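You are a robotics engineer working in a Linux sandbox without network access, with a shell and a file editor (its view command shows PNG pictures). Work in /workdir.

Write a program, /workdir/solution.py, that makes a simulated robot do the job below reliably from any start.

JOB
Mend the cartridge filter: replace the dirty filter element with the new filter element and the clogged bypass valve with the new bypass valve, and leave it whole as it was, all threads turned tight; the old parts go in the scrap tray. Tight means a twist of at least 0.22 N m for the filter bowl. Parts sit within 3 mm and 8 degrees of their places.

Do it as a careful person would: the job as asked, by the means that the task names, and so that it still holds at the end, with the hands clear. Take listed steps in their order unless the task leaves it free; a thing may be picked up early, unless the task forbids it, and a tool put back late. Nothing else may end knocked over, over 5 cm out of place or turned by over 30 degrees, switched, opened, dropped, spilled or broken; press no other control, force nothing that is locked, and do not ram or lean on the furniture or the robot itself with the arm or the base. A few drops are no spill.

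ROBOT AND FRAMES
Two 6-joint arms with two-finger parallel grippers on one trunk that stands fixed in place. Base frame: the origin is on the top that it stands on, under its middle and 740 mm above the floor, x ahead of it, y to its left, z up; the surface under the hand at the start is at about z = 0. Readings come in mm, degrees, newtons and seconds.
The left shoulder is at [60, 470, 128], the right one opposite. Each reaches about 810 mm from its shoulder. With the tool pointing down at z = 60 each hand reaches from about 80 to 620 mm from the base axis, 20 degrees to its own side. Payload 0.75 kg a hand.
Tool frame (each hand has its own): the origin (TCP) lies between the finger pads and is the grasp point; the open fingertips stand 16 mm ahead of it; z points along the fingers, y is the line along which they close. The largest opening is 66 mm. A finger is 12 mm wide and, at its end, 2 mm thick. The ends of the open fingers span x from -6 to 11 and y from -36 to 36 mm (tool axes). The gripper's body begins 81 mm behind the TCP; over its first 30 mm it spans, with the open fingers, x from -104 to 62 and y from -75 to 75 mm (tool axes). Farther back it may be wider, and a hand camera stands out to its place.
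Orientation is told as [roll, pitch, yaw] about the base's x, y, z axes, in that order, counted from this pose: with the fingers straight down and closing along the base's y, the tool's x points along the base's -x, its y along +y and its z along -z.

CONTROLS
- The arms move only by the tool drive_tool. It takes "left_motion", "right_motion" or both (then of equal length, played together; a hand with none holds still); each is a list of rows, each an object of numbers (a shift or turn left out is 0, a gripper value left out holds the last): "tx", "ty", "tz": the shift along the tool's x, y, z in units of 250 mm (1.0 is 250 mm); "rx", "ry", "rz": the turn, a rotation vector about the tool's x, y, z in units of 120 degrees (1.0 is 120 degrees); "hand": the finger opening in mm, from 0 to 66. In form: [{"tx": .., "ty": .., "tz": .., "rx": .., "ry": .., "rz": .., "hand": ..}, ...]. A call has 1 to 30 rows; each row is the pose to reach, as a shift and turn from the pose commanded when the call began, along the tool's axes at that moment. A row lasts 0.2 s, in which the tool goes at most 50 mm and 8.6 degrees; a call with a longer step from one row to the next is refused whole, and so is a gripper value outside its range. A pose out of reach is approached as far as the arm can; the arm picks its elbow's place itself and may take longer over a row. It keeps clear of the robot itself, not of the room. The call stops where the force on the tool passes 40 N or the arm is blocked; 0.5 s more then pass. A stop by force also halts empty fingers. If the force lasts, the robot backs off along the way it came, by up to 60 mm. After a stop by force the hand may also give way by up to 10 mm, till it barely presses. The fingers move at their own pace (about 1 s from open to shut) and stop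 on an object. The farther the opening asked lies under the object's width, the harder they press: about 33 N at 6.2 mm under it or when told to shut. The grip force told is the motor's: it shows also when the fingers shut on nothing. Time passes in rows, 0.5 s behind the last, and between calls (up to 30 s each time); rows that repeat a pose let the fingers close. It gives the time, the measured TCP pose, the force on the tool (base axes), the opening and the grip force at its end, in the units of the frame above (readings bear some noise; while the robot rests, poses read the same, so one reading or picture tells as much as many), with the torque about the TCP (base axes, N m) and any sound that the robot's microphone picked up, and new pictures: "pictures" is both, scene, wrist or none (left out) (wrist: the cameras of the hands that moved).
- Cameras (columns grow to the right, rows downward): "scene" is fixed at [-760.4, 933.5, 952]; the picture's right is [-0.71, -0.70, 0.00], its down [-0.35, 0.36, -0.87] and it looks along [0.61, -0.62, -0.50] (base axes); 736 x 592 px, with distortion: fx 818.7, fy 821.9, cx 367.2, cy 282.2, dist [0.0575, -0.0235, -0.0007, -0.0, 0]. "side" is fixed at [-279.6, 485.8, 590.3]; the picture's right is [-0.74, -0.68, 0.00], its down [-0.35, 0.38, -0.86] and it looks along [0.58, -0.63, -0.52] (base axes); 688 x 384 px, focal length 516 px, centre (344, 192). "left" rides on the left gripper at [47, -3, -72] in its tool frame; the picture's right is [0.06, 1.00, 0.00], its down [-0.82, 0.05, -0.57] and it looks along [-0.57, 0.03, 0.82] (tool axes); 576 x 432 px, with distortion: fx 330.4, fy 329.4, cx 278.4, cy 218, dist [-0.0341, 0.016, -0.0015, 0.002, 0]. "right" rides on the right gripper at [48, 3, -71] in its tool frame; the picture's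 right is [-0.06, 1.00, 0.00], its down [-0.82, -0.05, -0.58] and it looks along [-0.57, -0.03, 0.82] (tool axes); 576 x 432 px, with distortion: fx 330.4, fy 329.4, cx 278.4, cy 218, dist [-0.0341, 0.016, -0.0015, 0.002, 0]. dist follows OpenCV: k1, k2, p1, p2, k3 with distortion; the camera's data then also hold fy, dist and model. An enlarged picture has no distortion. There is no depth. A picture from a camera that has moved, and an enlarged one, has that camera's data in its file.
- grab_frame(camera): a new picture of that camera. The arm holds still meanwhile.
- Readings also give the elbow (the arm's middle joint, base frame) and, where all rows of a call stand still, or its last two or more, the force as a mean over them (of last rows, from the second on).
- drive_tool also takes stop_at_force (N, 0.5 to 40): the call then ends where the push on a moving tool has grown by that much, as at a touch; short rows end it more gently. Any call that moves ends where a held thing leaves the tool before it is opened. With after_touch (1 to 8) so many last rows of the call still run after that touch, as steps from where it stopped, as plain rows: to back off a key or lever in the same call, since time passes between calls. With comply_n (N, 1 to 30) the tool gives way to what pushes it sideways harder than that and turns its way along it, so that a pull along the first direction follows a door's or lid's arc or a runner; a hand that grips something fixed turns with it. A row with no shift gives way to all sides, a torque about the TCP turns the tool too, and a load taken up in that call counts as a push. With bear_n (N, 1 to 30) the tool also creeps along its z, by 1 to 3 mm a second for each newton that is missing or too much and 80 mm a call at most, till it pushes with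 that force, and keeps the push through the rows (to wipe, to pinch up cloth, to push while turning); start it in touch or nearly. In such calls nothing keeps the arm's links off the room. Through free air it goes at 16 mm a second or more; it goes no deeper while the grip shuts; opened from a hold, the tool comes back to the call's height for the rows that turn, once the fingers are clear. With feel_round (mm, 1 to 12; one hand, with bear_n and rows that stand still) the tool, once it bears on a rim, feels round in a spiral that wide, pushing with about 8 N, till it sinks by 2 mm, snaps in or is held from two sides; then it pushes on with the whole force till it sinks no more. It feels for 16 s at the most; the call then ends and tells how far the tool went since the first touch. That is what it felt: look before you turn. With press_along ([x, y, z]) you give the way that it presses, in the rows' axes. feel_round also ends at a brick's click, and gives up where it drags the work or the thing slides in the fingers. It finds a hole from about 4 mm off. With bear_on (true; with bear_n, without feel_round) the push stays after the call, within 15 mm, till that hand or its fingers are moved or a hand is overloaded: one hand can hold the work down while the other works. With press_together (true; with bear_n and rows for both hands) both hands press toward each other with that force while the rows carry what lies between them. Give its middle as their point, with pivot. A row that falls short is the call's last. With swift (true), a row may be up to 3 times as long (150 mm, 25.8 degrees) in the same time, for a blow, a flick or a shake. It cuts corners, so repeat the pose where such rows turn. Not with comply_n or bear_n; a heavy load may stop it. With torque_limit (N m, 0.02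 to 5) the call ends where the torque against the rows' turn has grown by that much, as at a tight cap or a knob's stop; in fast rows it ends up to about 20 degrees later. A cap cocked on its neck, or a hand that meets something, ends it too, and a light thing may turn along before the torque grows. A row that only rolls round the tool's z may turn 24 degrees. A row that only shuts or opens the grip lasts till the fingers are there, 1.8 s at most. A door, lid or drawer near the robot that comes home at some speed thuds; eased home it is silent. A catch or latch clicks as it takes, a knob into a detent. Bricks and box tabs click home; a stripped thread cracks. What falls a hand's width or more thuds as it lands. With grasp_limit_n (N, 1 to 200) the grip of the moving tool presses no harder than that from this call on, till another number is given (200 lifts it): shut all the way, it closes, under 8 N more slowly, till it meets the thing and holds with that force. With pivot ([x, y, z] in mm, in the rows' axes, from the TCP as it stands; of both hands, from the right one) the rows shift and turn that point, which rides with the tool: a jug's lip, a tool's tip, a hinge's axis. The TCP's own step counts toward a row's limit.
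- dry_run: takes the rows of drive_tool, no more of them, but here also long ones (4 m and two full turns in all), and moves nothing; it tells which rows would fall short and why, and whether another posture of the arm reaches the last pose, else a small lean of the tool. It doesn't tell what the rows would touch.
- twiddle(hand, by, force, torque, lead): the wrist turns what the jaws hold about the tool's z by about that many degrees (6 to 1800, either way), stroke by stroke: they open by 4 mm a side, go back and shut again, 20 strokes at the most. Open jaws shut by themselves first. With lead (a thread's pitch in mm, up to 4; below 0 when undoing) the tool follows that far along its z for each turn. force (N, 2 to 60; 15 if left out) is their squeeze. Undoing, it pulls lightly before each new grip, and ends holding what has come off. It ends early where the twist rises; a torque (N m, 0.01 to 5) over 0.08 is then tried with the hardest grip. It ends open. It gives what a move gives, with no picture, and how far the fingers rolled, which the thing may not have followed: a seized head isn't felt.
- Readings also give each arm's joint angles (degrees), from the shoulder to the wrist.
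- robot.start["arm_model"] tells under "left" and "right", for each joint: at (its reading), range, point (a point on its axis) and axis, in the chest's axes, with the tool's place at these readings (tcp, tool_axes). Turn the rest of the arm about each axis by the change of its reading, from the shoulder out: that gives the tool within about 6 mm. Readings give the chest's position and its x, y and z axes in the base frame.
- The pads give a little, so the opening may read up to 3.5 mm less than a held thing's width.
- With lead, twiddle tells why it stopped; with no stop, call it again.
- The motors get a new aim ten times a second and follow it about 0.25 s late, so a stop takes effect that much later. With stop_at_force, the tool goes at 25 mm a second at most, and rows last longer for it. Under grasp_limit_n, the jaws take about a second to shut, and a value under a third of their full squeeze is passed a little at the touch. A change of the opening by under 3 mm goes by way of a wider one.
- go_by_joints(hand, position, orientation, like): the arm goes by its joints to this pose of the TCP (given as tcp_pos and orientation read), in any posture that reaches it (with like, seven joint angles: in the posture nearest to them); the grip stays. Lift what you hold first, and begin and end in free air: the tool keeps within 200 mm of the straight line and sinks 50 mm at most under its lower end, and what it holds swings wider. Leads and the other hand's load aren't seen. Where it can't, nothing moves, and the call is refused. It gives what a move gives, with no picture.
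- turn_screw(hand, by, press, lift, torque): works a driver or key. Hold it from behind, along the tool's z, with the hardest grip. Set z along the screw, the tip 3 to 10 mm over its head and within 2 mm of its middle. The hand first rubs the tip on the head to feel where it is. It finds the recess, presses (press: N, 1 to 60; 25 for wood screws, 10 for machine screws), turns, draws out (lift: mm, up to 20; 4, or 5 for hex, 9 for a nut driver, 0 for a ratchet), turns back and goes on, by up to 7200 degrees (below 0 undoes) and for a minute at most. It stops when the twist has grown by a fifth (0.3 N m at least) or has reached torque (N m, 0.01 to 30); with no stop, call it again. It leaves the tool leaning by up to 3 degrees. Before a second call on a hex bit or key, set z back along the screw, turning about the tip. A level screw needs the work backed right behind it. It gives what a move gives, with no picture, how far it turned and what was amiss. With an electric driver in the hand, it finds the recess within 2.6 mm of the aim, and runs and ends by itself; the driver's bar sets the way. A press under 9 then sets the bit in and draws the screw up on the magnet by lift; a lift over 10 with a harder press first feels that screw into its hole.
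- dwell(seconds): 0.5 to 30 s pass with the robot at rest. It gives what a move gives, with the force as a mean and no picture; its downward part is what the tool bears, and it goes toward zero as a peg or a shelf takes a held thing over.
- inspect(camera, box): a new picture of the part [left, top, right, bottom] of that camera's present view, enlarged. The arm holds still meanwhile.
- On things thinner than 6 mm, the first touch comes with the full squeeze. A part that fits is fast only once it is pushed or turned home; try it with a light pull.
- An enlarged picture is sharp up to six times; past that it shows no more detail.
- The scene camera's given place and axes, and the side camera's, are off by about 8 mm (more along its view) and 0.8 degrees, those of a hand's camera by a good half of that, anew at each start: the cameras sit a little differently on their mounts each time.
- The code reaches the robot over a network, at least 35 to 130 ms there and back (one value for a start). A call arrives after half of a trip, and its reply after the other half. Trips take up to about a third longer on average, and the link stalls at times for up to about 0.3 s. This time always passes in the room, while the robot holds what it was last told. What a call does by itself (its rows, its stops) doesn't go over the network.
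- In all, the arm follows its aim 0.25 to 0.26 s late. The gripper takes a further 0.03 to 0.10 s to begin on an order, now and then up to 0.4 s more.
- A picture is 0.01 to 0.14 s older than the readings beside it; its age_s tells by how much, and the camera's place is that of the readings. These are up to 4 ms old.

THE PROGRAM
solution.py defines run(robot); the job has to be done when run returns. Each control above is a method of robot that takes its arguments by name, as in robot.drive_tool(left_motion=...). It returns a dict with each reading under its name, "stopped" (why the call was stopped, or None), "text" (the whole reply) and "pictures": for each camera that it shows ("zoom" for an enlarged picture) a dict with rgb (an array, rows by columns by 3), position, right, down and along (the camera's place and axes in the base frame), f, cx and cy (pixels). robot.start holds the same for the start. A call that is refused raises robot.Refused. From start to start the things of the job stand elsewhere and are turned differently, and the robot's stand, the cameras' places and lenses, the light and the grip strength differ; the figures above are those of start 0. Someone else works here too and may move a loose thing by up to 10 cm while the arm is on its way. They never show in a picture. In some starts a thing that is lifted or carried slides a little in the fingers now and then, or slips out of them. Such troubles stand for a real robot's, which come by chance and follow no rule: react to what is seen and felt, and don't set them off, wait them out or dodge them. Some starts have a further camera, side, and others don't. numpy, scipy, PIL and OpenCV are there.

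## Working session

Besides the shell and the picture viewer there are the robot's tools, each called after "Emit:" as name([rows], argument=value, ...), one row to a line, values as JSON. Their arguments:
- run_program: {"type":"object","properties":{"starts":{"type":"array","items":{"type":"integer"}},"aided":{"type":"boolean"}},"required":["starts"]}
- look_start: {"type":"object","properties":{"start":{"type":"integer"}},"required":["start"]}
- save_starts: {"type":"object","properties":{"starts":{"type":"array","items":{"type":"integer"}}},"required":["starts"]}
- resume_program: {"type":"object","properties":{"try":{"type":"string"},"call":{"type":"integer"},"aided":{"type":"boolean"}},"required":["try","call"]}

Start 0 reads:
time: 0.0
left_tcp_pos: [311.8, 166.3, 279.0]
left_orientation: [0.6, 0.5, -0.2]
left_wrist_force: [0.9, 0.4, 0.6]
left_moment: [0.01, -0.04, 0.0]
left_finger_gap: 66.1
left_grip_force: 0.2
left_joint angles: [50.3, 8.7, 0.0, 69.1, 0.1, 103.0, 50.1]
left_elbow: [125.9, 390.2, 416.0]
right_tcp_pos: [263.4, -117.8, 315.4]
right_orientation: [-0.8, 0.5, 0.5]
right_wrist_force: [-0.6, 0.1, -0.3]
right_moment: [-0.02, -0.02, -0.01]
right_finger_gap: 66.1
right_grip_force: 0.0
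right_joint angles: [60.0, 14.1, 0.0, 54.3, 0.1, 112.5, 59.5]
right_elbow: [125.9, -356.9, 404.0]
chest position: [-0.0, 0.1, 128.1]
chest axes: [[1.0, 0.0004, 0.0], [-0.0004, 1.0, 0.0], [0.0, 0.0, 1.0]]
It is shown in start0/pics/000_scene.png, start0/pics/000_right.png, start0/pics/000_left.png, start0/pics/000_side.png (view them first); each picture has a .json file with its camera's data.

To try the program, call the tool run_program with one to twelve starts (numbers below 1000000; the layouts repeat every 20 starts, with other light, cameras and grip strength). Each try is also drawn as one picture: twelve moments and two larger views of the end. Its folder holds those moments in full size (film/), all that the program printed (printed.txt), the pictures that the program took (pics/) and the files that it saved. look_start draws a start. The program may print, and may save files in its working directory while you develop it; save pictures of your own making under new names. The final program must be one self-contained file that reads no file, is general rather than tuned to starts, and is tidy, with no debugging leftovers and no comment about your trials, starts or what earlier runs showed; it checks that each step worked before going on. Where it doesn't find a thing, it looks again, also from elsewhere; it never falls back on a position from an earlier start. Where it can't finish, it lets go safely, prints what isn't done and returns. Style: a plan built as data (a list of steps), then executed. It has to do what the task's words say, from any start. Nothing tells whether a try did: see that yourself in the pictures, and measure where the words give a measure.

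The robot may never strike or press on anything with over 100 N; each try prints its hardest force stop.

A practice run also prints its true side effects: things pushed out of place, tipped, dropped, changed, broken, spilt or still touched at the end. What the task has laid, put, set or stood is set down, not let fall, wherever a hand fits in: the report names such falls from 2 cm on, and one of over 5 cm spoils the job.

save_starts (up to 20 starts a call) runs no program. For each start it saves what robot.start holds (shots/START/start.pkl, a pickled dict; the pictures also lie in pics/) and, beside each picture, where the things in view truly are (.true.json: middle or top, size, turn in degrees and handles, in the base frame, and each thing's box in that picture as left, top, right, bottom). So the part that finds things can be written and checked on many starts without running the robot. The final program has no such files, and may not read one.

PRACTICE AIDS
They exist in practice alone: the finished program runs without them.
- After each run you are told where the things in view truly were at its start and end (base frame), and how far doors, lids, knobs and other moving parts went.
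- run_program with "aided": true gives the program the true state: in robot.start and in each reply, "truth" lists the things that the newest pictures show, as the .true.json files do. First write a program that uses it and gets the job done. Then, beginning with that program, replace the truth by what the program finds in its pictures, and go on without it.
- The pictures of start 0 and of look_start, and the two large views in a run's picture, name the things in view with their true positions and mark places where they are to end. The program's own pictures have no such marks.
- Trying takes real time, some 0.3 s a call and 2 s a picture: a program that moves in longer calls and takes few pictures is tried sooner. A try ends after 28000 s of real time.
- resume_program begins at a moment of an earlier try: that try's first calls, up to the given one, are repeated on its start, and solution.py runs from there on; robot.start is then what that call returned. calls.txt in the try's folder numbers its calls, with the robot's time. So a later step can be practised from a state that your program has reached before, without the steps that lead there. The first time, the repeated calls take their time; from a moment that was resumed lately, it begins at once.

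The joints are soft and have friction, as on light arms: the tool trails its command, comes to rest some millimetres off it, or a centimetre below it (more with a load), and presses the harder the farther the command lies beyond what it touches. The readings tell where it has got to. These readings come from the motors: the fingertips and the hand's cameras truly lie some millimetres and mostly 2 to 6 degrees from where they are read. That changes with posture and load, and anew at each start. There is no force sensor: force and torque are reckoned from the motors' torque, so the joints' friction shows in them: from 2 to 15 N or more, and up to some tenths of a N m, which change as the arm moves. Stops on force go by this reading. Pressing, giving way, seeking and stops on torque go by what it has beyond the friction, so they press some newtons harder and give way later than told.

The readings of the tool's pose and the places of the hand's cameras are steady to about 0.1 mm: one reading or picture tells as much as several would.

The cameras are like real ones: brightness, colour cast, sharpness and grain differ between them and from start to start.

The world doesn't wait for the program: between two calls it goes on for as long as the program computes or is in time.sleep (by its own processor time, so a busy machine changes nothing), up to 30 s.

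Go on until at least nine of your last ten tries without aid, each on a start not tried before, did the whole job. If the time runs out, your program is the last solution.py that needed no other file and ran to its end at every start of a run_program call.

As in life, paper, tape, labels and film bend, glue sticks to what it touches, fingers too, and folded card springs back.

```bash
cd /workdir; ls -laR . | head -50; cat start0/pics/*.json; nproc; free -g
```

```text
.:
total 16
drwxr-xr-x  4 agent agent 4096 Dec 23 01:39 .
drwxr-xr-x 22 root  root  4096 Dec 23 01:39 ..
drwxr-xr-x  2 agent agent 4096 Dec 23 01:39 pics
drwxr-xr-x  3 agent agent 4096 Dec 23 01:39 start0

./pics:
total 8
drwxr-xr-x 2 agent agent 4096 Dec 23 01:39 .
drwxr-xr-x 4 agent agent 4096 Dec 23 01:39 ..

./start0:
total 12
drwxr-xr-x 3 agent agent 4096 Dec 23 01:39 .
drwxr-xr-x 4 agent agent 4096 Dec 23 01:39 ..
drwxr-xr-x 2 agent agent 4096 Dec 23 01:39 pics

./start0/pics:
total 1732
drwxr-xr-x 2 agent agent   4096 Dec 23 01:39 .
drwxr-xr-x 3 agent agent   4096 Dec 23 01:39 ..
-rw-r--r-- 1 agent agent    271 Jan  1  1970 000_left.json
-rw-r--r-- 1 agent agent 379219 Jan  1  1970 000_left.png
-rw-r--r-- 1 agent agent    274 Jan  1  1970 000_right.json
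-rw-r--r-- 1 agent agent 327898 Jan  1  1970 000_right.png
-rw-r--r-- 1 agent agent    274 Jan  1  1970 000_scene.json
-rw-r--r-- 1 agent agent 570865 Jan  1  1970 000_scene.png
-rw-r--r-- 1 agent agent    197 Jan  1  1970 000_side.json
-rw-r--r-- 1 agent agent 459065 Jan  1  1970 000_side.png
{"position": [264.4, 162.4, 352.0], "right": [-0.0563, 0.9983, 0.0107], "down": [0.822, 0.0403, 0.5682], "along": [0.5668, 0.0407, -0.8229], "f": 330.4, "cx": 278.4, "cy": 218.0, "fy": 329.4, "dist": [-0.0341, 0.016, -0.0015, 0.002, 0], "model": "radial", "age_s": 0.052}{"position": [217.5, -114.7, 387.1], "right": [0.0527, 0.9986, -0.0135], "down": [0.8213, -0.0356, 0.5694], "along": [0.5681, -0.0411, -0.822], "f": 330.4, "cx": 278.4, "cy": 218.0, "fy": 329.4, "dist": [-0.0341, 0.016, -0.0015, 0.002, 0], "model": "radial", "age_s": 0.036}{"position": [-760.4, 933.5, 952.0], "right": [-0.7109, -0.7032, 0.0], "down": [-0.3516, 0.3554, -0.8661], "along": [0.6091, -0.6157, -0.4999], "f": 818.7, "cx": 367.2, "cy": 282.2, "fy": 821.9, "dist": [0.0575, -0.0235, -0.0007, -0.0, 0], "model": "radial", "age_s": 0.075}{"position": [-279.6, 485.8, 590.3], "right": [-0.7355, -0.6776, 0.0], "down": [-0.3499, 0.3798, -0.8563], "along": [0.5802, -0.6298, -0.5164], "f": 516.5, "cx": 344.0, "cy": 192.0, "age_s": 0.069}2
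               total        used        free      shared  buff/cache   available
Mem:               3           0           3           0           0           3
Swap:              0           0           0
```

View /workdir/start0/pics/000_scene.png

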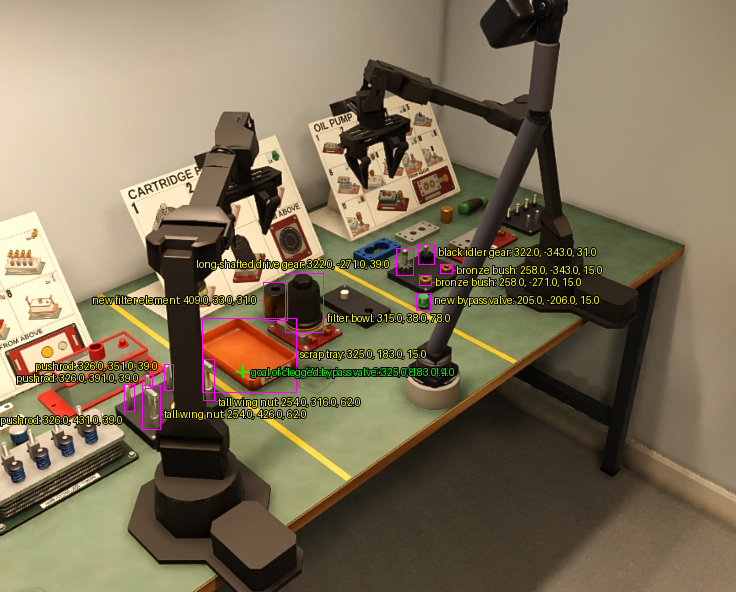

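View /workdir/start0/pics/000_right.png

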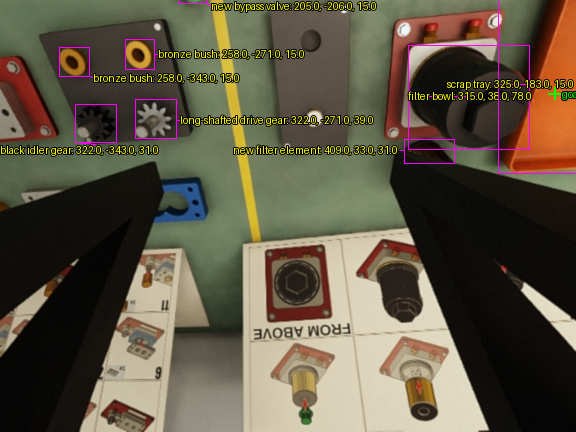

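View /workdir/start0/pics/000_left.png

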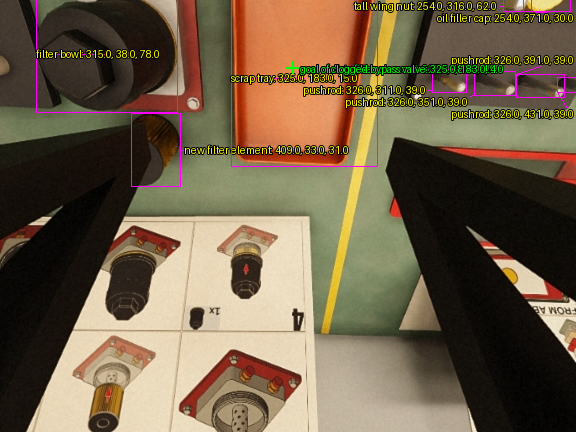

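View /workdir/start0/pics/000_side.png

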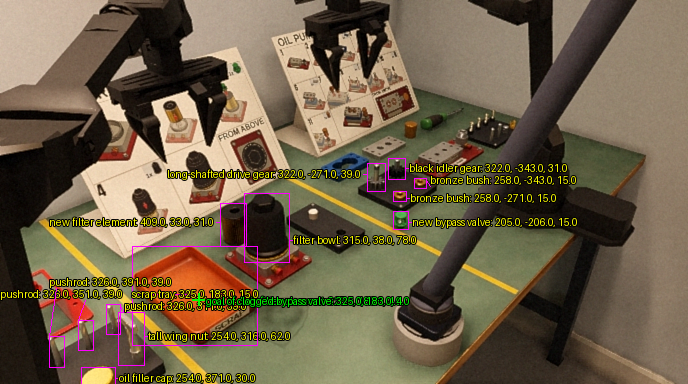

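Emit:
save_starts(starts=[0,1,2,3,4,5,6,7,8,9,10,11,12,13,14,15,16,17,18,19])

```text
shots/0: start.pkl, pics/000_scene.true.json, pics/000_right.true.json, pics/000_left.true.json, pics/000_side.true.json
shots/1: start.pkl, pics/000_scene.true.json, pics/000_right.true.json, pics/000_left.true.json, pics/000_side.true.json
shots/2: start.pkl, pics/000_scene.true.json, pics/000_right.true.json, pics/000_left.true.json, pics/000_side.true.json
shots/3: start.pkl, pics/000_scene.true.json, pics/000_right.true.json, pics/000_left.true.json, pics/000_side.true.json
shots/4: start.pkl, pics/000_scene.true.json, pics/000_right.true.json, pics/000_left.true.json, pics/000_side.true.json
shots/5: start.pkl, pics/000_scene.true.json, pics/000_right.true.json, pics/000_left.true.json, pics/000_side.true.json
shots/6: start.pkl, pics/000_scene.true.json, pics/000_right.true.json, pics/000_left.true.json, pics/000_side.true.json
shots/7: start.pkl, pics/000_scene.true.json, pics/000_right.true.json, pics/000_left.true.json, pics/000_side.true.json
shots/8: start.pkl, pics/000_scene.true.json, pics/000_right.true.json, pics/000_left.true.json, pics/000_side.true.json
shots/9: start.pkl, pics/000_scene.true.json, pics/000_right.true.json, pics/000_left.true.json, pics/000_side.true.json
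shots/10: start.pkl, pics/000_scene.true.json, pics/000_right.true.json, pics/000_left.true.json, pics/000_side.true.json
shots/11: start.pkl, pics/000_scene.true.json, pics/000_right.true.json, pics/000_left.true.json, pics/000_side.true.json
shots/12: start.pkl, pics/000_scene.true.json, pics/000_right.true.json, pics/000_left.true.json, pics/000_side.true.json
shots/13: start.pkl, pics/000_scene.true.json, pics/000_right.true.json, pics/000_left.true.json, pics/000_side.true.json
shots/14: start.pkl, pics/000_scene.true.json, pics/000_right.true.json, pics/000_left.true.json, pics/000_side.true.json
shots/15: start.pkl, pics/000_scene.true.json, pics/000_right.true.json, pics/000_left.true.json, pics/000_side.true.json
shots/16: start.pkl, pics/000_scene.true.json, pics/000_right.true.json, pics/000_left.true.json, pics/000_side.true.json
shots/17: start.pkl, pics/000_scene.true.json, pics/000_right.true.json, pics/000_left.true.json, pics/000_side.true.json
shots/18: start.pkl, pics/000_scene.true.json, pics/000_right.true.json, pics/000_left.true.json, pics/000_side.true.json
shots/19: start.pkl, pics/000_scene.true.json, pics/000_right.true.json, pics/000_left.true.json, pics/000_side.true.json
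```

```bash
cd /workdir; ls -la shots/0 shots/0/pics; cat shots/0/pics/000_scene.true.json; echo; python3 -c "
import pickle
s=pickle.load(open('shots/0/start.pkl','rb'))
for k,v in s.items():
    if k=='pictures':
        for c,p in v.items(): print(c,{a:(b if a!='rgb' else b.shape) for a,b in p.items()})
    else: print(k,v)
"; python3 -V; pip list 2>/dev/null
```

```text
shots/0:
total 3528
drwxr-xr-x  3 agent agent    4096 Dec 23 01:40 .
drwxr-xr-x 22 agent agent    4096 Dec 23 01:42 ..
drwxr-xr-x  2 agent agent    4096 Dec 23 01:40 pics
-rw-r--r--  1 agent agent 3598038 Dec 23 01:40 start.pkl

shots/0/pics:
total 1772
drwxr-xr-x 2 agent agent   4096 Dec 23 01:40 .
drwxr-xr-x 3 agent agent   4096 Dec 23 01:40 ..
-rw-r--r-- 1 agent agent    271 Jan  1  1970 000_left.json
-rw-r--r-- 1 agent agent 386292 Jan  1  1970 000_left.png
-rw-r--r-- 1 agent agent   2440 Jan  1  1970 000_left.true.json
-rw-r--r-- 1 agent agent    274 Jan  1  1970 000_right.json
-rw-r--r-- 1 agent agent 328332 Jan  1  1970 000_right.png
-rw-r--r-- 1 agent agent   2413 Jan  1  1970 000_right.true.json
-rw-r--r-- 1 agent agent    274 Jan  1  1970 000_scene.json
-rw-r--r-- 1 agent agent 584355 Jan  1  1970 000_scene.png
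-rw-r--r-- 1 agent agent   2571 Jan  1  1970 000_scene.true.json
-rw-r--r-- 1 agent agent    197 Jan  1  1970 000_side.json
-rw-r--r-- 1 agent agent 463111 Jan  1  1970 000_side.png
-rw-r--r-- 1 agent agent   2566 Jan  1  1970 000_side.true.json
{"time_s": 0.0, "things": [{"name": "new filter element", "centre": [409.0, 33.0, 31.0], "size": [54.0, 54.0, 62.0], "yaw": 11.0, "tilt": 0, "foot_top_z": [0.0, 62.0], "box": [263, 282, 287, 320]}, {"name": "new bypass valve", "centre": [205.0, -206.0, 15.0], "size": [30.0, 30.0, 30.0], "yaw": 15.0, "tilt": 0, "foot_top_z": [0.0, 30.0], "box": [416, 293, 430, 310]}, {"name": "filter bowl", "centre": [315.0, 38.0, 78.0], "size": [76.0, 76.0, 104.0], "yaw": -90.0, "tilt": 0, "foot_top_z": [26.0, 130.0], "box": [285, 273, 323, 332]}, {"name": "scrap tray", "top": [325.0, 183.0, 4.0], "size": [109.0, 184.0], "yaw": -90.0}, {"name": "tall wing nut", "centre": [254.0, 316.0, 62.0], "size": [14.0, 38.0, 79.0], "yaw": -90.0, "tilt": 0, "foot_top_z": [22.0, 101.0], "box": [203, 359, 214, 400]}, {"name": "scrap tray", "centre": [325.0, 183.0, 15.0], "size": [115.0, 190.0, 30.0], "yaw": -90.0, "tilt": 0, "foot_top_z": [0.0, 30.0], "box": [202, 318, 296, 392]}, {"name": "pushrod", "centre": [326.0, 311.0, 39.0], "size": [8.0, 8.0, 70.0], "yaw": -90.0, "tilt": 0, "foot_top_z": [4.0, 74.0]}, {"name": "pushrod", "centre": [326.0, 351.0, 39.0], "size": [8.0, 8.0, 70.0], "yaw": -90.0, "tilt": 0, "foot_top_z": [4.0, 74.0], "box": [164, 364, 173, 390]}, {"name": "oil filler cap", "centre": [254.0, 371.0, 30.0], "size": [38.0, 38.0, 16.0], "yaw": -90.0, "tilt": 0, "foot_top_z": [22.0, 38.0]}, {"name": "long-shafted drive gear", "centre": [322.0, -271.0, 39.0], "size": [38.0, 37.0, 67.0], "yaw": -90.0, "tilt": 0, "foot_top_z": [5.0, 72.0], "box": [396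, 248, 413, 275]}, {"name": "pushrod", "centre": [326.0, 391.0, 39.0], "size": [8.0, 8.0, 70.0], "yaw": -90.0, "tilt": 0, "foot_top_z": [4.0, 74.0], "box": [145, 374, 152, 388]}, {"name": "bronze bush", "centre": [258.0, -271.0, 15.0], "size": [26.0, 26.0, 20.0], "yaw": -90.0, "tilt": 0, "foot_top_z": [5.0, 25.0], "box": [419, 275, 431, 285]}, {"name": "tall wing nut", "centre": [254.0, 426.0, 62.0], "size": [14.0, 38.0, 79.0], "yaw": -90.0, "tilt": 0, "foot_top_z": [22.0, 101.0], "box": [142, 385, 160, 429]}, {"name": "pushrod", "centre": [326.0, 431.0, 39.0], "size": [8.0, 8.0, 70.0], "yaw": -90.0, "tilt": 0, "foot_top_z": [4.0, 74.0], "box": [124, 384, 134, 411]}, {"name": "black idler gear", "centre": [322.0, -343.0, 31.0], "size": [38.0, 37.0, 51.0], "yaw": -90.0, "tilt": 0, "foot_top_z": [5.0, 56.0], "box": [418, 244, 434, 264]}, {"name": "bronze bush", "centre": [258.0, -343.0, 15.0], "size": [26.0, 26.0, 20.0], "yaw": -90.0, "tilt": 0, "foot_top_z": [5.0, 25.0], "box": [440, 264, 452, 273]}]}
stopped None
text time: 0.0
left_tcp_pos: [311.8, 166.3, 279.0]
left_orientation: [0.6, 0.5, -0.2]
left_wrist_force: [0.9, 0.4, 0.6]
left_moment: [0.01, -0.04, 0.0]
left_finger_gap: 66.1
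left_grip_force: 0.2
left_joint angles: [50.3, 8.7, 0.0, 69.1, 0.1, 103.0, 50.1]
left_elbow: [125.9, 390.2, 416.0]
right_tcp_pos: [263.4, -117.8, 315.4]
right_orientation: [-0.8, 0.5, 0.5]
right_wrist_force: [-0.6, 0.1, -0.3]
right_moment: [-0.02, -0.02, -0.01]
right_finger_gap: 66.1
right_grip_force: 0.0
right_joint angles: [60.0, 14.1, 0.0, 54.3, 0.1, 112.5, 59.5]
right_elbow: [125.9, -356.9, 404.0]
chest position: [-0.0, 0.1, 128.1]
chest axes: [[1.0, 0.0004, 0.0], [-0.0004, 1.0, 0.0], [0.0, 0.0, 1.0]]
time 0.0
left_tcp_pos [311.8, 166.3, 279.0]
left_orientation [0.6, 0.5, -0.2]
left_wrist_force [0.9, 0.4, 0.6]
left_moment [0.01, -0.04, 0.0]
left_finger_gap 66.1
left_grip_force 0.2
left_joint angles [50.3, 8.7, 0.0, 69.1, 0.1, 103.0, 50.1]
left_elbow [125.9, 390.2, 416.0]
right_tcp_pos [263.4, -117.8, 315.4]
right_orientation [-0.8, 0.5, 0.5]
right_wrist_force [-0.6, 0.1, -0.3]
right_moment [-0.02, -0.02, -0.01]
right_finger_gap 66.1
right_grip_force 0.0
right_joint angles [60.0, 14.1, 0.0, 54.3, 0.1, 112.5, 59.5]
right_elbow [125.9, -356.9, 404.0]
chest position [-0.0, 0.1, 128.1]
chest axes [[1.0, 0.0004, 0.0], [-0.0004, 1.0, 0.0], [0.0, 0.0, 1.0]]
scene {'position': array([-760.4,  933.5,  952. ]), 'right': array([-0.7109, -0.7032,  0.    ]), 'down': array([-0.3516,  0.3554, -0.8661]), 'along': array([ 0.6091, -0.6157, -0.4999]), 'f': 818.7, 'cx': 367.2, 'cy': 282.2, 'fy': 821.9, 'dist': array([ 0.0575, -0.0235, -0.0007, -0.    ,  0.    ]), 'model': 'radial', 'age_s': 0.075, 'rgb': (592, 736, 3)}
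right {'position': array([ 217.5, -114.7,  387.1]), 'right': array([ 0.0527,  0.9986, -0.0135]), 'down': array([ 0.8213, -0.0356,  0.5694]), 'along': array([ 0.5681, -0.0411, -0.822 ]), 'f': 330.4, 'cx': 278.4, 'cy': 218.0, 'fy': 329.4, 'dist': array([-0.0341,  0.016 , -0.0015,  0.002 ,  0.    ]), 'model': 'radial', 'age_s': 0.036, 'rgb': (432, 576, 3)}
left {'position': array([264.4, 162.4, 352. ]), 'right': array([-0.0563,  0.9983,  0.0107]), 'down': array([0.822 , 0.0403, 0.5682]), 'along': array([ 0.5668,  0.0407, -0.8229]), 'f': 330.4, 'cx': 278.4, 'cy': 218.0, 'fy': 329.4, 'dist': array([-0.0341,  0.016 , -0.0015,  0.002 ,  0.    ]), 'model': 'radial', 'age_s': 0.052, 'rgb': (432, 576, 3)}
side {'position': array([-279.6,  485.8,  590.3]), 'right': array([-0.7355, -0.6776,  0.    ]), 'down': array([-0.3499,  0.3798, -0.8563]), 'along': array([ 0.5802, -0.6298, -0.5164]), 'f': 516.5, 'cx': 344.0, 'cy': 192.0, 'age_s': 0.069, 'rgb': (384, 688, 3)}
arm_model {'left': {'at': [50.32, 8.71, 0.0, 69.11, 0.08, 103.0, 50.11], 'range': [[-175.0, 175.0], [-104.0, 70.0], [0.0, 0.0], [2.0, 178.0], [-175.0, 175.0], [-105.0, 126.0], [-175.0, 175.0]], 'point': [[60.0, 470.0, -48.0], [60.0, 470.0, 0.0], [60.0, 470.0, 0.0], [126.6, 389.7, 287.6], [251.4, 239.3, 329.8], [313.8, 164.0, 350.9], [312.7, 165.1, 246.1]], 'axis': [[0.0, 0.0, -1.0], [0.7697, 0.6385, 0.0], [0.0, 0.0, 0.0], [0.7697, 0.6385, 0.0], [-0.6241, 0.7523, -0.211], [0.7698, 0.6382, -0.0014], [0.0101, -0.0101, 0.9999]], 'slides': [False, False, False, False, False, False, False], 'tcp': [311.9, 166.1, 151.1], 'tool_axes': [[-1.0, 0.0031, 0.0094], [0.0032, 0.9999, 0.01], [-0.0094, 0.0101, -0.9999]]}, 'right': {'at': [59.96, 14.1, 0.0, 54.28, 0.07, 112.52, 59.5], 'range': [[-175.0, 175.0], [-104.0, 70.0], [0.0, 0.0], [2.0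, 178.0], [-175.0, 175.0], [-105.0, 126.0], [-175.0, 175.0]], 'point': [[60.0, -470.0, -48.0], [60.0, -470.0, 0.0], [60.0, -470.0, 0.0], [125.5, -356.7, 276.5], [218.6, -195.8, 350.1], [265.1, -115.3, 387.0], [264.2, -116.7, 282.2]], 'axis': [[0.0, 0.0, 1.0], [-0.8657, 0.5006, 0.0], [0.0, 0.0, 0.0], [-0.8657, 0.5006, 0.0], [0.4654, 0.8048, 0.3683], [-0.8659, 0.5002, 0.0011], [-0.0089, -0.0132, -0.9999]], 'slides': [False, False, False, False, False, False, False], 'tcp': [263.4, -117.9, 187.3], 'tool_axes': [[-0.9999, -0.0075, 0.0082], [-0.0076, 0.9999, -0.0131], [-0.0081, -0.0132, -0.9999]]}}
Python 3.13.15
```

```bash
cd /workdir; cat > ls_truth.py <<'E'
import json,glob,pickle,sys
for s in range(20):
    T={}
    for f in glob.glob(f'shots/{s}/pics/*.true.json'):
        for t in json.load(open(f))['things']:
            T.setdefault((t['name'],'top' in t),t)
    st=pickle.load(open(f'shots/{s}/start.pkl','rb'))
    print(s,list(st['pictures']),st['left_tcp_pos'],st['right_tcp_pos'],st['pictures']['scene']['position'],st['pictures']['scene']['f'],st['pictures']['left']['f'],st['pictures']['left']['rgb'].shape, st['chest position'])
    for k,t in T.items():
        if any(w in k[0] for w in('filter','bypass','tray')) and not k[1]: print('    ',t['name'],t.get('centre'),t['size'],t['yaw'],t['tilt'],t['foot_top_z'])
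    print('     others',sorted({k[0] for k in T if not any(w in k[0] for w in('filter','bypass','tray'))}))
E
python3 ls_truth.py; python3 -c "
import cv2,scipy,numpy; print(cv2.__version__,scipy.__version__,numpy.__version__)
import matplotlib"
```

```text
0 ['scene', 'right', 'left', 'side'] [311.8, 166.3, 279.0] [263.4, -117.8, 315.4] [-760.4  933.5  952. ] 818.7 330.4 (432, 576, 3) [-0.0, 0.1, 128.1]
     new filter element [409.0, 33.0, 31.0] [54.0, 54.0, 62.0] 11.0 0 [0.0, 62.0]
     new bypass valve [205.0, -206.0, 15.0] [30.0, 30.0, 30.0] 15.0 0 [0.0, 30.0]
     filter bowl [315.0, 38.0, 78.0] [76.0, 76.0, 104.0] -90.0 0 [26.0, 130.0]
     scrap tray [325.0, 183.0, 15.0] [115.0, 190.0, 30.0] -90.0 0 [0.0, 30.0]
     others ['black idler gear', 'bronze bush', 'long-shafted drive gear', 'oil filler cap', 'pushrod', 'tall wing nut']
1 ['scene', 'right', 'left', 'side'] [283.6, 307.9, 344.6] [300.8, -470.5, 324.7] [-561.5  814.   860.5] 818.7 330.4 (432, 576, 3) [0.2, -0.1, 127.9]
     new filter element [373.0, 94.0, 31.0] [54.0, 54.0, 62.0] -133.0 0 [0.0, 62.0]
     new bypass valve [162.0, 92.0, 15.0] [30.0, 30.0, 30.0] 138.0 0 [0.0, 30.0]
     filter bowl [265.0, 138.0, 78.0] [76.0, 76.0, 104.0] -90.0 0 [26.0, 130.0]
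     scrap tray [275.0, 282.0, 15.0] [115.0, 190.0, 30.0] -90.0 0 [0.0, 30.0]
     others ['cover screw', 'dowel pin', 'green cross screwdriver', 'knurled relief cap', 'pump cover', 'pushrod', 'tall wing nut']
2 ['scene', 'right', 'left', 'side'] [283.6, 51.5, 277.9] [285.8, -208.3, 322.5] [-285.7 -607.7 1101.3] 818.7 330.4 (432, 576, 3) [-0.1, -0.0, 127.9]
     new filter element [404.0, -71.0, 31.0] [54.0, 54.0, 62.0] 166.0 0 [0.0, 62.0]
     new bypass valve [162.0, -249.0, 15.0] [30.0, 30.0, 30.0] -158.0 0 [0.0, 30.0]
     filter bowl [315.0, -62.0, 78.0] [76.0, 76.0, 104.0] -90.0 0 [26.0, 130.0]
     scrap tray [325.0, 83.0, 15.0] [115.0, 190.0, 30.0] -90.0 0 [0.0, 30.0]
     cartridge filter leaflet [609.0, -69.0, 133.0] [420.0, 193.0, 265.0] -91.0 0 [0.0, 265.0]
     others ['black idler gear', 'bronze bush', 'long-shafted drive gear', 'oil filler cap', 'pushrod', 'tall wing nut']
3 ['scene', 'right', 'left', 'side'] [299.2, 188.2, 279.5] [280.8, -65.6, 277.8] [587.6 949.9 843.7] 818.7 330.4 (432, 576, 3) [0.1, 0.2, 127.9]
     new filter element [235.0, -144.0, 31.0] [54.0, 54.0, 62.0] -97.0 0 [0.0, 62.0]
     new bypass valve [343.0, -141.0, 15.0] [30.0, 30.0, 30.0] 53.0 0 [0.0, 30.0]
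     filter bowl [315.0, 88.0, 78.0] [76.0, 76.0, 104.0] -90.0 0 [26.0, 130.0]
     scrap tray [325.0, 233.0, 15.0] [115.0, 190.0, 30.0] -90.0 0 [0.0, 30.0]
     cartridge filter leaflet [594.0, 116.0, 133.0] [420.0, 193.0, 265.0] -80.0 0 [0.0, 265.0]
     others ['black idler gear', 'bronze bush', 'gear housing', 'long-shafted drive gear', 'oil filler cap', 'pushrod', 'tall wing nut']
4 ['scene', 'right', 'left', 'side'] [326.4, 134.8, 278.5] [327.1, -132.3, 278.7] [-188.5 -272.3  721.7] 815.9 330.4 (432, 576, 3) [-0.1, -0.2, 128.1]
     new filter element [390.0, -39.0, 26.0] [54.0, 54.0, 62.0] 110.0 90 [-7.0, 59.0]
     new bypass valve [356.0, -138.0, 15.0] [30.0, 30.0, 30.0] -166.0 0 [0.0, 30.0]
     filter bowl [265.0, 38.0, 78.0] [76.0, 76.0, 104.0] -90.0 0 [26.0, 130.0]
     scrap tray [275.0, 183.0, 15.0] [115.0, 190.0, 30.0] -90.0 0 [0.0, 30.0]
     cartridge filter leaflet [537.0, 4.0, 133.0] [420.0, 193.0, 265.0] -99.0 0 [0.0, 265.0]
     others ['black idler gear', 'bronze bush', 'gear housing', 'long-shafted drive gear', 'oil filler cap', 'pushrod', 'tall wing nut']
5 ['scene', 'right', 'left', 'side'] [283.4, 53.6, 277.9] [338.7, -293.0, 280.3] [-261.3  758.9  826.1] 818.7 330.4 (432, 576, 3) [0.0, 0.0, 128.0]
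     new filter element [388.0, -285.0, 26.0] [54.0, 54.0, 62.0] 22.0 90 [-12.0, 64.0]
     new bypass valve [208.0, -75.0, 15.0] [30.0, 30.0, 30.0] -32.0 0 [0.0, 30.0]
     filter bowl [315.0, -62.0, 78.0] [76.0, 76.0, 104.0] -90.0 0 [26.0, 130.0]
     scrap tray [325.0, 83.0, 15.0] [115.0, 190.0, 30.0] -90.0 0 [0.0, 30.0]
     others ['black idler gear', 'bronze bush', 'gear housing', 'long-shafted drive gear', 'oil filler cap', 'pushrod', 'tall wing nut']
6 ['scene', 'right', 'left', 'side'] [271.6, 96.2, 278.6] [311.5, -167.7, 316.1] [ -59.2 -478.6  819.6] 818.7 330.4 (432, 576, 3) [0.0, 0.0, 128.0]
     new filter element [405.0, -47.0, 31.0] [54.0, 54.0, 62.0] -68.0 0 [0.0, 62.0]
     new bypass valve [182.0, -70.0, 15.0] [30.0, 30.0, 30.0] -134.0 0 [0.0, 30.0]
     filter bowl [315.0, -62.0, 78.0] [76.0, 76.0, 104.0] -90.0 0 [26.0, 130.0]
     scrap tray [325.0, 83.0, 15.0] [115.0, 190.0, 30.0] -90.0 0 [0.0, 30.0]
     cartridge filter leaflet [603.0, -42.0, 133.0] [420.0, 193.0, 265.0] -85.0 0 [0.0, 265.0]
     others ['bronze bush', 'clear rocker cover', 'long-shafted drive gear', 'oil filler cap', 'pushrod', 'tall wing nut']
7 ['scene', 'right', 'left', 'side'] [298.4, 189.4, 279.5] [271.3, -98.6, 299.8] [-278.4  450.7  638.3] 818.7 330.4 (432, 576, 3) [-0.0, 0.0, 128.0]
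     new filter element [253.0, -192.0, 31.0] [54.0, 54.0, 62.0] -157.0 0 [0.0, 62.0]
     new bypass valve [209.0, 13.0, 15.0] [30.0, 30.0, 30.0] -53.0 0 [0.0, 30.0]
     filter bowl [315.0, 38.0, 78.0] [76.0, 76.0, 104.0] -90.0 0 [26.0, 130.0]
     scrap tray [325.0, 183.0, 15.0] [115.0, 190.0, 30.0] -90.0 0 [0.0, 30.0]
     cartridge filter leaflet [585.0, 63.0, 133.0] [420.0, 193.0, 265.0] -87.0 0 [0.0, 265.0]
     others ['bronze bush', 'clear rocker cover', 'long-shafted drive gear', 'oil filler cap', 'pushrod', 'tall wing nut']
8 ['scene', 'right', 'left', 'side'] [308.6, 282.6, 340.3] [300.8, -470.1, 325.3] [-160.8 -571.6  876.6] 686.3 330.4 (432, 576, 3) [-0.0, 0.1, 128.1]
     new filter element [230.0, -79.0, 31.0] [54.0, 54.0, 62.0] 77.0 0 [0.0, 62.0]
     new bypass valve [376.0, 4.0, 15.0] [30.0, 30.0, 30.0] 118.0 0 [0.0, 30.0]
     filter bowl [265.0, 138.0, 78.0] [76.0, 76.0, 104.0] -90.0 0 [26.0, 130.0]
     scrap tray [275.0, 282.0, 15.0] [115.0, 190.0, 30.0] -90.0 0 [0.0, 30.0]
     others ['cover screw', 'dowel pin', 'green cross screwdriver', 'knurled relief cap', 'pump cover', 'pushrod', 'tall wing nut']
9 ['scene', 'right', 'left', 'side'] [269.9, 102.0, 278.0] [278.2, -75.2, 278.2] [-252.7 -459.4  655. ] 818.7 330.4 (432, 576, 3) [0.2, 0.1, 128.1]
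     new filter element [181.0, -136.0, 31.0] [54.0, 54.0, 62.0] -108.0 0 [0.0, 62.0]
     new bypass valve [412.0, -87.0, 15.0] [30.0, 30.0, 30.0] 3.0 0 [0.0, 30.0]
     filter bowl [315.0, 38.0, 78.0] [76.0, 76.0, 104.0] -90.0 0 [26.0, 130.0]
     scrap tray [325.0, 183.0, 15.0] [115.0, 190.0, 30.0] -90.0 0 [0.0, 30.0]
     cartridge filter leaflet [567.0, 67.0, 133.0] [420.0, 193.0, 265.0] -97.0 0 [0.0, 265.0]
     others ['black idler gear', 'bronze bush', 'long-shafted drive gear', 'oil filler cap', 'pushrod', 'tall wing nut']
10 ['scene', 'right', 'left', 'side'] [283.4, 52.8, 278.2] [304.5, -179.8, 304.0] [568.6 492.2 727.8] 818.7 330.4 (432, 576, 3) [-0.0, 0.0, 128.0]
     new filter element [269.0, -216.0, 31.0] [54.0, 54.0, 62.0] -11.0 0 [0.0, 62.0]
     new bypass valve [174.0, -108.0, 15.0] [30.0, 30.0, 30.0] -49.0 0 [0.0, 30.0]
     filter bowl [315.0, -12.0, 78.0] [76.0, 76.0, 104.0] -90.0 0 [26.0, 130.0]
     scrap tray [325.0, 132.0, 15.0] [115.0, 190.0, 30.0] -90.0 0 [0.0, 30.0]
     cartridge filter leaflet [589.0, -76.0, 133.0] [420.0, 193.0, 265.0] -88.0 0 [0.0, 265.0]
     others ['black idler gear', 'bronze bush', 'gear housing', 'long-shafted drive gear', 'oil filler cap', 'pushrod', 'tall wing nut']
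11 ['scene', 'right', 'left', 'side'] [283.8, 51.1, 278.4] [308.1, -172.8, 278.6] [-106.2 -451.   680.8] 818.7 330.4 (432, 576, 3) [-0.1, 0.1, 128.2]
     new filter element [402.0, -122.0, 34.0] [54.0, 54.0, 62.0] -98.0 7 [-1.0, 69.0]
     new bypass valve [306.0, -125.0, 15.0] [30.0, 30.0, 30.0] 138.0 81 [-5.0, 35.0]
     filter bowl [315.0, -62.0, 78.0] [76.0, 76.0, 104.0] -90.0 0 [26.0, 130.0]
     scrap tray [325.0, 82.0, 15.0] [115.0, 190.0, 30.0] -90.0 0 [0.0, 30.0]
     cartridge filter leaflet [604.0, -44.0, 133.0] [420.0, 193.0, 265.0] -94.0 0 [0.0, 265.0]
     others ['black idler gear', 'bronze bush', 'long-shafted drive gear', 'oil filler cap', 'pushrod', 'tall wing nut']
12 ['scene', 'right', 'left', 'side'] [324.3, 139.3, 279.0] [257.3, -130.1, 305.1] [-461.7  981.5 1208. ] 818.7 330.4 (432, 576, 3) [0.1, 0.1, 128.0]
     new filter element [204.0, -133.0, 31.0] [54.0, 54.0, 62.0] -1.0 0 [0.0, 62.0]
     new bypass valve [450.0, -122.0, 15.0] [30.0, 30.0, 30.0] 64.0 0 [0.0, 30.0]
     filter bowl [315.0, 38.0, 78.0] [76.0, 76.0, 104.0] -90.0 0 [26.0, 130.0]
     scrap tray [325.0, 183.0, 15.0] [115.0, 190.0, 30.0] -90.0 0 [0.0, 30.0]
     cartridge filter leaflet [596.0, 22.0, 133.0] [420.0, 193.0, 265.0] -91.0 0 [0.0, 265.0]
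     others ['black idler gear', 'bronze bush', 'long-shafted drive gear', 'oil filler cap', 'pushrod', 'tall wing nut']
13 ['scene', 'right', 'left', 'side'] [325.1, 137.6, 278.7] [322.1, -144.1, 278.8] [  6.8 453.7 842.7] 772.7 330.4 (432, 576, 3) [-0.1, 0.0, 127.9]
     new filter element [240.0, -71.0, 47.0] [54.0, 54.0, 62.0] -100.0 0 [16.0, 78.0]
     new bypass valve [202.0, -155.0, 15.0] [30.0, 30.0, 30.0] -119.0 0 [0.0, 30.0]
     filter bowl [265.0, 38.0, 78.0] [76.0, 76.0, 104.0] -90.0 0 [26.0, 130.0]
     scrap tray [275.0, 183.0, 15.0] [115.0, 190.0, 30.0] -90.0 0 [0.0, 30.0]
     cartridge filter leaflet [577.0, 6.0, 133.0] [420.0, 193.0, 265.0] -89.0 0 [0.0, 265.0]
     others ['black idler gear', 'bronze bush', 'gear housing', 'long-shafted drive gear', 'oil filler cap', 'pushrod', 'tall wing nut']
14 ['scene', 'right', 'left', 'side'] [316.0, 157.7, 278.5] [272.5, -94.6, 278.3] [-256.8  645.4 1126.2] 818.7 330.4 (432, 576, 3) [0.0, -0.0, 127.9]
     new filter element [421.0, -40.0, 31.0] [54.0, 54.0, 62.0] -155.0 0 [0.0, 62.0]
     new bypass valve [157.0, -119.0, 15.0] [30.0, 30.0, 30.0] 73.0 0 [0.0, 30.0]
     filter bowl [315.0, 38.0, 78.0] [76.0, 76.0, 104.0] -90.0 0 [26.0, 130.0]
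     scrap tray [325.0, 182.0, 15.0] [115.0, 190.0, 30.0] -90.0 0 [0.0, 30.0]
     others ['black idler gear', 'bronze bush', 'long-shafted drive gear', 'oil filler cap', 'pushrod', 'tall wing nut']
15 ['scene', 'right', 'left', 'side'] [315.8, 158.6, 279.0] [271.1, -98.3, 278.7] [-189.3  427.7  611.5] 734.9 330.4 (432, 576, 3) [-0.1, 0.1, 128.0]
     new filter element [347.0, -197.0, 26.0] [54.0, 54.0, 62.0] -179.0 90 [-12.0, 64.0]
     new bypass valve [435.0, -12.0, 15.0] [30.0, 30.0, 30.0] -121.0 0 [0.0, 30.0]
     filter bowl [315.0, 38.0, 78.0] [76.0, 76.0, 104.0] -90.0 0 [26.0, 130.0]
     scrap tray [325.0, 183.0, 15.0] [115.0, 190.0, 30.0] -90.0 0 [0.0, 30.0]
     others ['black idler gear', 'bronze bush', 'long-shafted drive gear', 'oil filler cap', 'pushrod', 'tall wing nut']
16 ['scene', 'right', 'left', 'side'] [329.5, 126.4, 278.9] [316.7, -153.9, 279.0] [612.9 427.6 707.6] 688.4 330.4 (432, 576, 3) [0.1, -0.1, 128.0]
     new filter element [383.0, -235.0, 31.0] [54.0, 54.0, 62.0] 36.0 0 [0.0, 62.0]
     new bypass valve [408.0, -85.0, 15.0] [30.0, 30.0, 30.0] 60.0 0 [0.0, 30.0]
     filter bowl [315.0, -12.0, 78.0] [76.0, 76.0, 104.0] -90.0 0 [26.0, 130.0]
     scrap tray [325.0, 132.0, 15.0] [115.0, 190.0, 30.0] -90.0 0 [0.0, 30.0]
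     cartridge filter leaflet [567.0, 21.0, 133.0] [420.0, 193.0, 265.0] -90.0 0 [0.0, 265.0]
     others ['black idler gear', 'bronze bush', 'long-shafted drive gear', 'oil filler cap', 'pushrod', 'tall wing nut']
17 ['scene', 'right', 'left', 'side'] [279.2, 70.2, 278.1] [290.5, -201.0, 279.9] [-466.1  727.8 1423.1] 818.7 330.4 (432, 576, 3) [-0.1, -0.1, 127.9]
     new filter element [271.0, -243.0, 31.0] [54.0, 54.0, 62.0] 13.0 0 [0.0, 62.0]
     new bypass valve [152.0, -112.0, 15.0] [30.0, 30.0, 30.0] -50.0 0 [0.0, 30.0]
     filter bowl [315.0, -12.0, 78.0] [76.0, 76.0, 104.0] -90.0 0 [26.0, 130.0]
     scrap tray [325.0, 132.0, 15.0] [115.0, 190.0, 30.0] -90.0 0 [0.0, 30.0]
     others ['black idler gear', 'bronze bush', 'gear housing', 'long-shafted drive gear', 'oil filler cap', 'pushrod', 'tall wing nut']
18 ['scene', 'right', 'left', 'side'] [271.4, 97.7, 278.7] [306.4, -174.2, 279.1] [227.2 797.4 991.9] 818.7 330.4 (432, 576, 3) [-0.2, 0.0, 128.0]
     new filter element [211.0, -63.0, 31.0] [54.0, 54.0, 62.0] -84.0 0 [0.0, 62.0]
     new bypass valve [403.0, -11.0, 15.0] [30.0, 30.0, 30.0] -85.0 0 [0.0, 30.0]
     filter bowl [315.0, -62.0, 78.0] [76.0, 76.0, 104.0] -90.0 0 [26.0, 130.0]
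     scrap tray [325.0, 82.0, 15.0] [115.0, 190.0, 30.0] -90.0 0 [0.0, 30.0]
     cartridge filter leaflet [596.0, -20.0, 133.0] [420.0, 193.0, 265.0] -90.0 0 [0.0, 265.0]
     others ['black idler gear', 'gear housing', 'long-shafted drive gear', 'oil filler cap', 'pushrod', 'tall wing nut']
19 ['scene', 'right', 'left', 'side'] [271.6, 97.6, 279.0] [323.8, -140.6, 278.5] [ 615.6 -508.   645.9] 717.5 330.4 (432, 576, 3) [0.0, -0.0, 127.9]
     new filter element [236.0, -174.0, 31.0] [54.0, 54.0, 62.0] 102.0 0 [0.0, 62.0]
     new bypass valve [365.0, -188.0, 15.0] [30.0, 30.0, 30.0] 35.0 0 [0.0, 30.0]
     filter bowl [315.0, 38.0, 78.0] [76.0, 76.0, 104.0] -90.0 0 [26.0, 130.0]
     scrap tray [325.0, 182.0, 15.0] [115.0, 190.0, 30.0] -90.0 0 [0.0, 30.0]
     cartridge filter leaflet [567.0, 31.0, 133.0] [420.0, 193.0, 265.0] -82.0 0 [0.0, 265.0]
     others ['black idler gear', 'bronze bush', 'gear housing', 'long-shafted drive gear', 'oil filler cap', 'pushrod', 'tall wing nut']
4.12.0 1.16.1 2.3.5Traceback (most recent call last):
  File "<string>", line 3, in <module>
    import matplotlib
ModuleNotFoundError: No module named 'matplotlib'
```

```bash
cd /workdir; mkdir -p v; cat > mont.py <<'E'
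import sys,cv2,numpy as np
def mont(ims,cols,scale=1.0,labels=None):
    ims=[cv2.resize(i,None,fx=scale,fy=scale,interpolation=cv2.INTER_AREA if scale<1 else cv2.INTER_CUBIC) for i in ims]
    h=max(i.shape[0] for i in ims);w=max(i.shape[1] for i in ims)
    rows=(len(ims)+cols-1)//cols
    o=np.zeros((rows*h,cols*w,3),np.uint8)
    for k,i in enumerate(ims):
        r,c=divmod(k,cols);o[r*h:r*h+i.shape[0],c*w:c*w+i.shape[1]]=i
        if labels: cv2.putText(o,labels[k],(c*w+4,r*h+16),0,0.5,(0,255,255),1)
    return o
if __name__=='__main__':
    out,cols,scale=sys.argv[1],int(sys.argv[2]),float(sys.argv[3]);fs=sys.argv[4:]
    cv2.imwrite(out,mont([cv2.imread(f) for f in fs],cols,scale,[f[-28:] for f in fs]))
E
python3 mont.py v/a.jpg 3 0.9 shots/{1,2,3,4,5,6}/pics/000_scene.png
```

```text
(no output)
```

View /workdir/v/a.jpg

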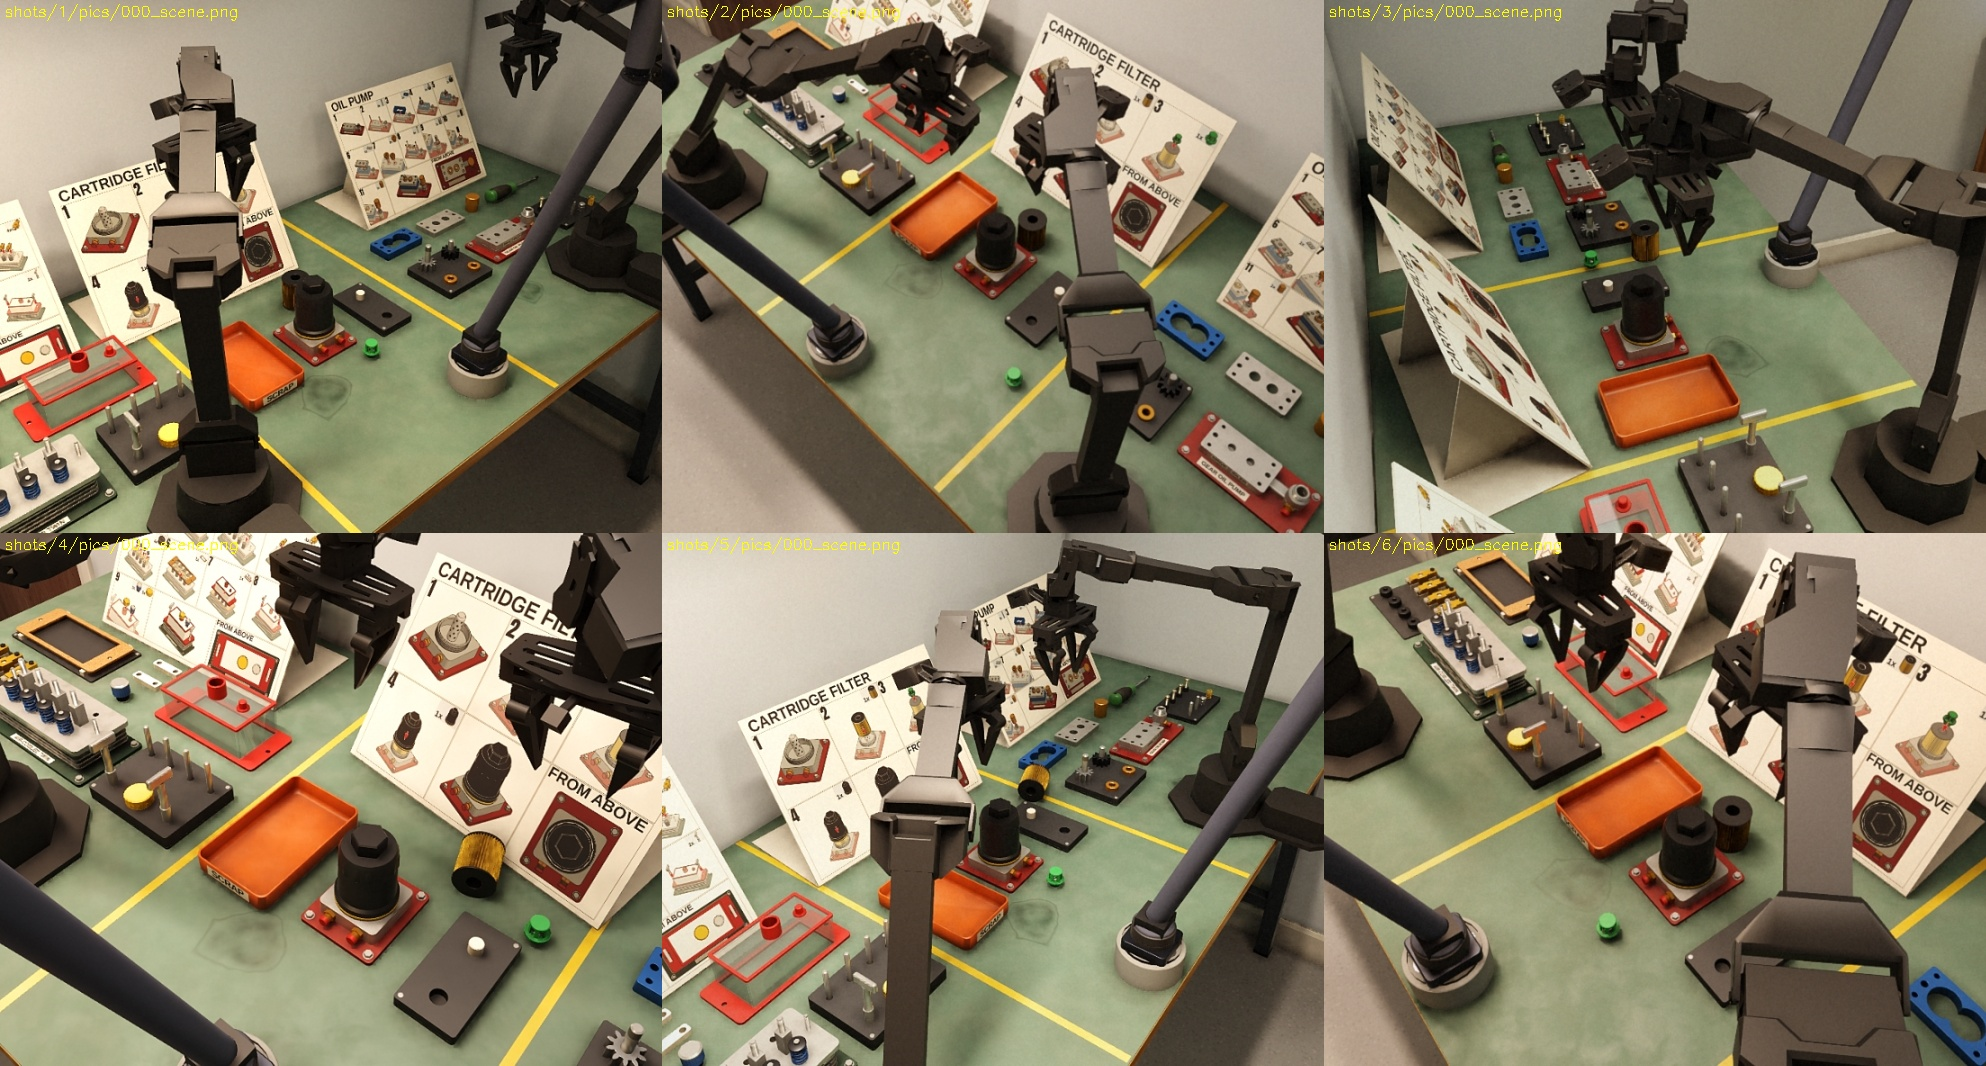

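```bash
cd /workdir; python3 mont.py v/a.jpg 3 0.9 shots/{7,8,9,10,11,12}/pics/000_scene.png;python3 mont.py v/b.jpg 3 0.9 shots/{13,14,15,16,18,19}/pics/000_scene.png
```

```text
(no output)
```

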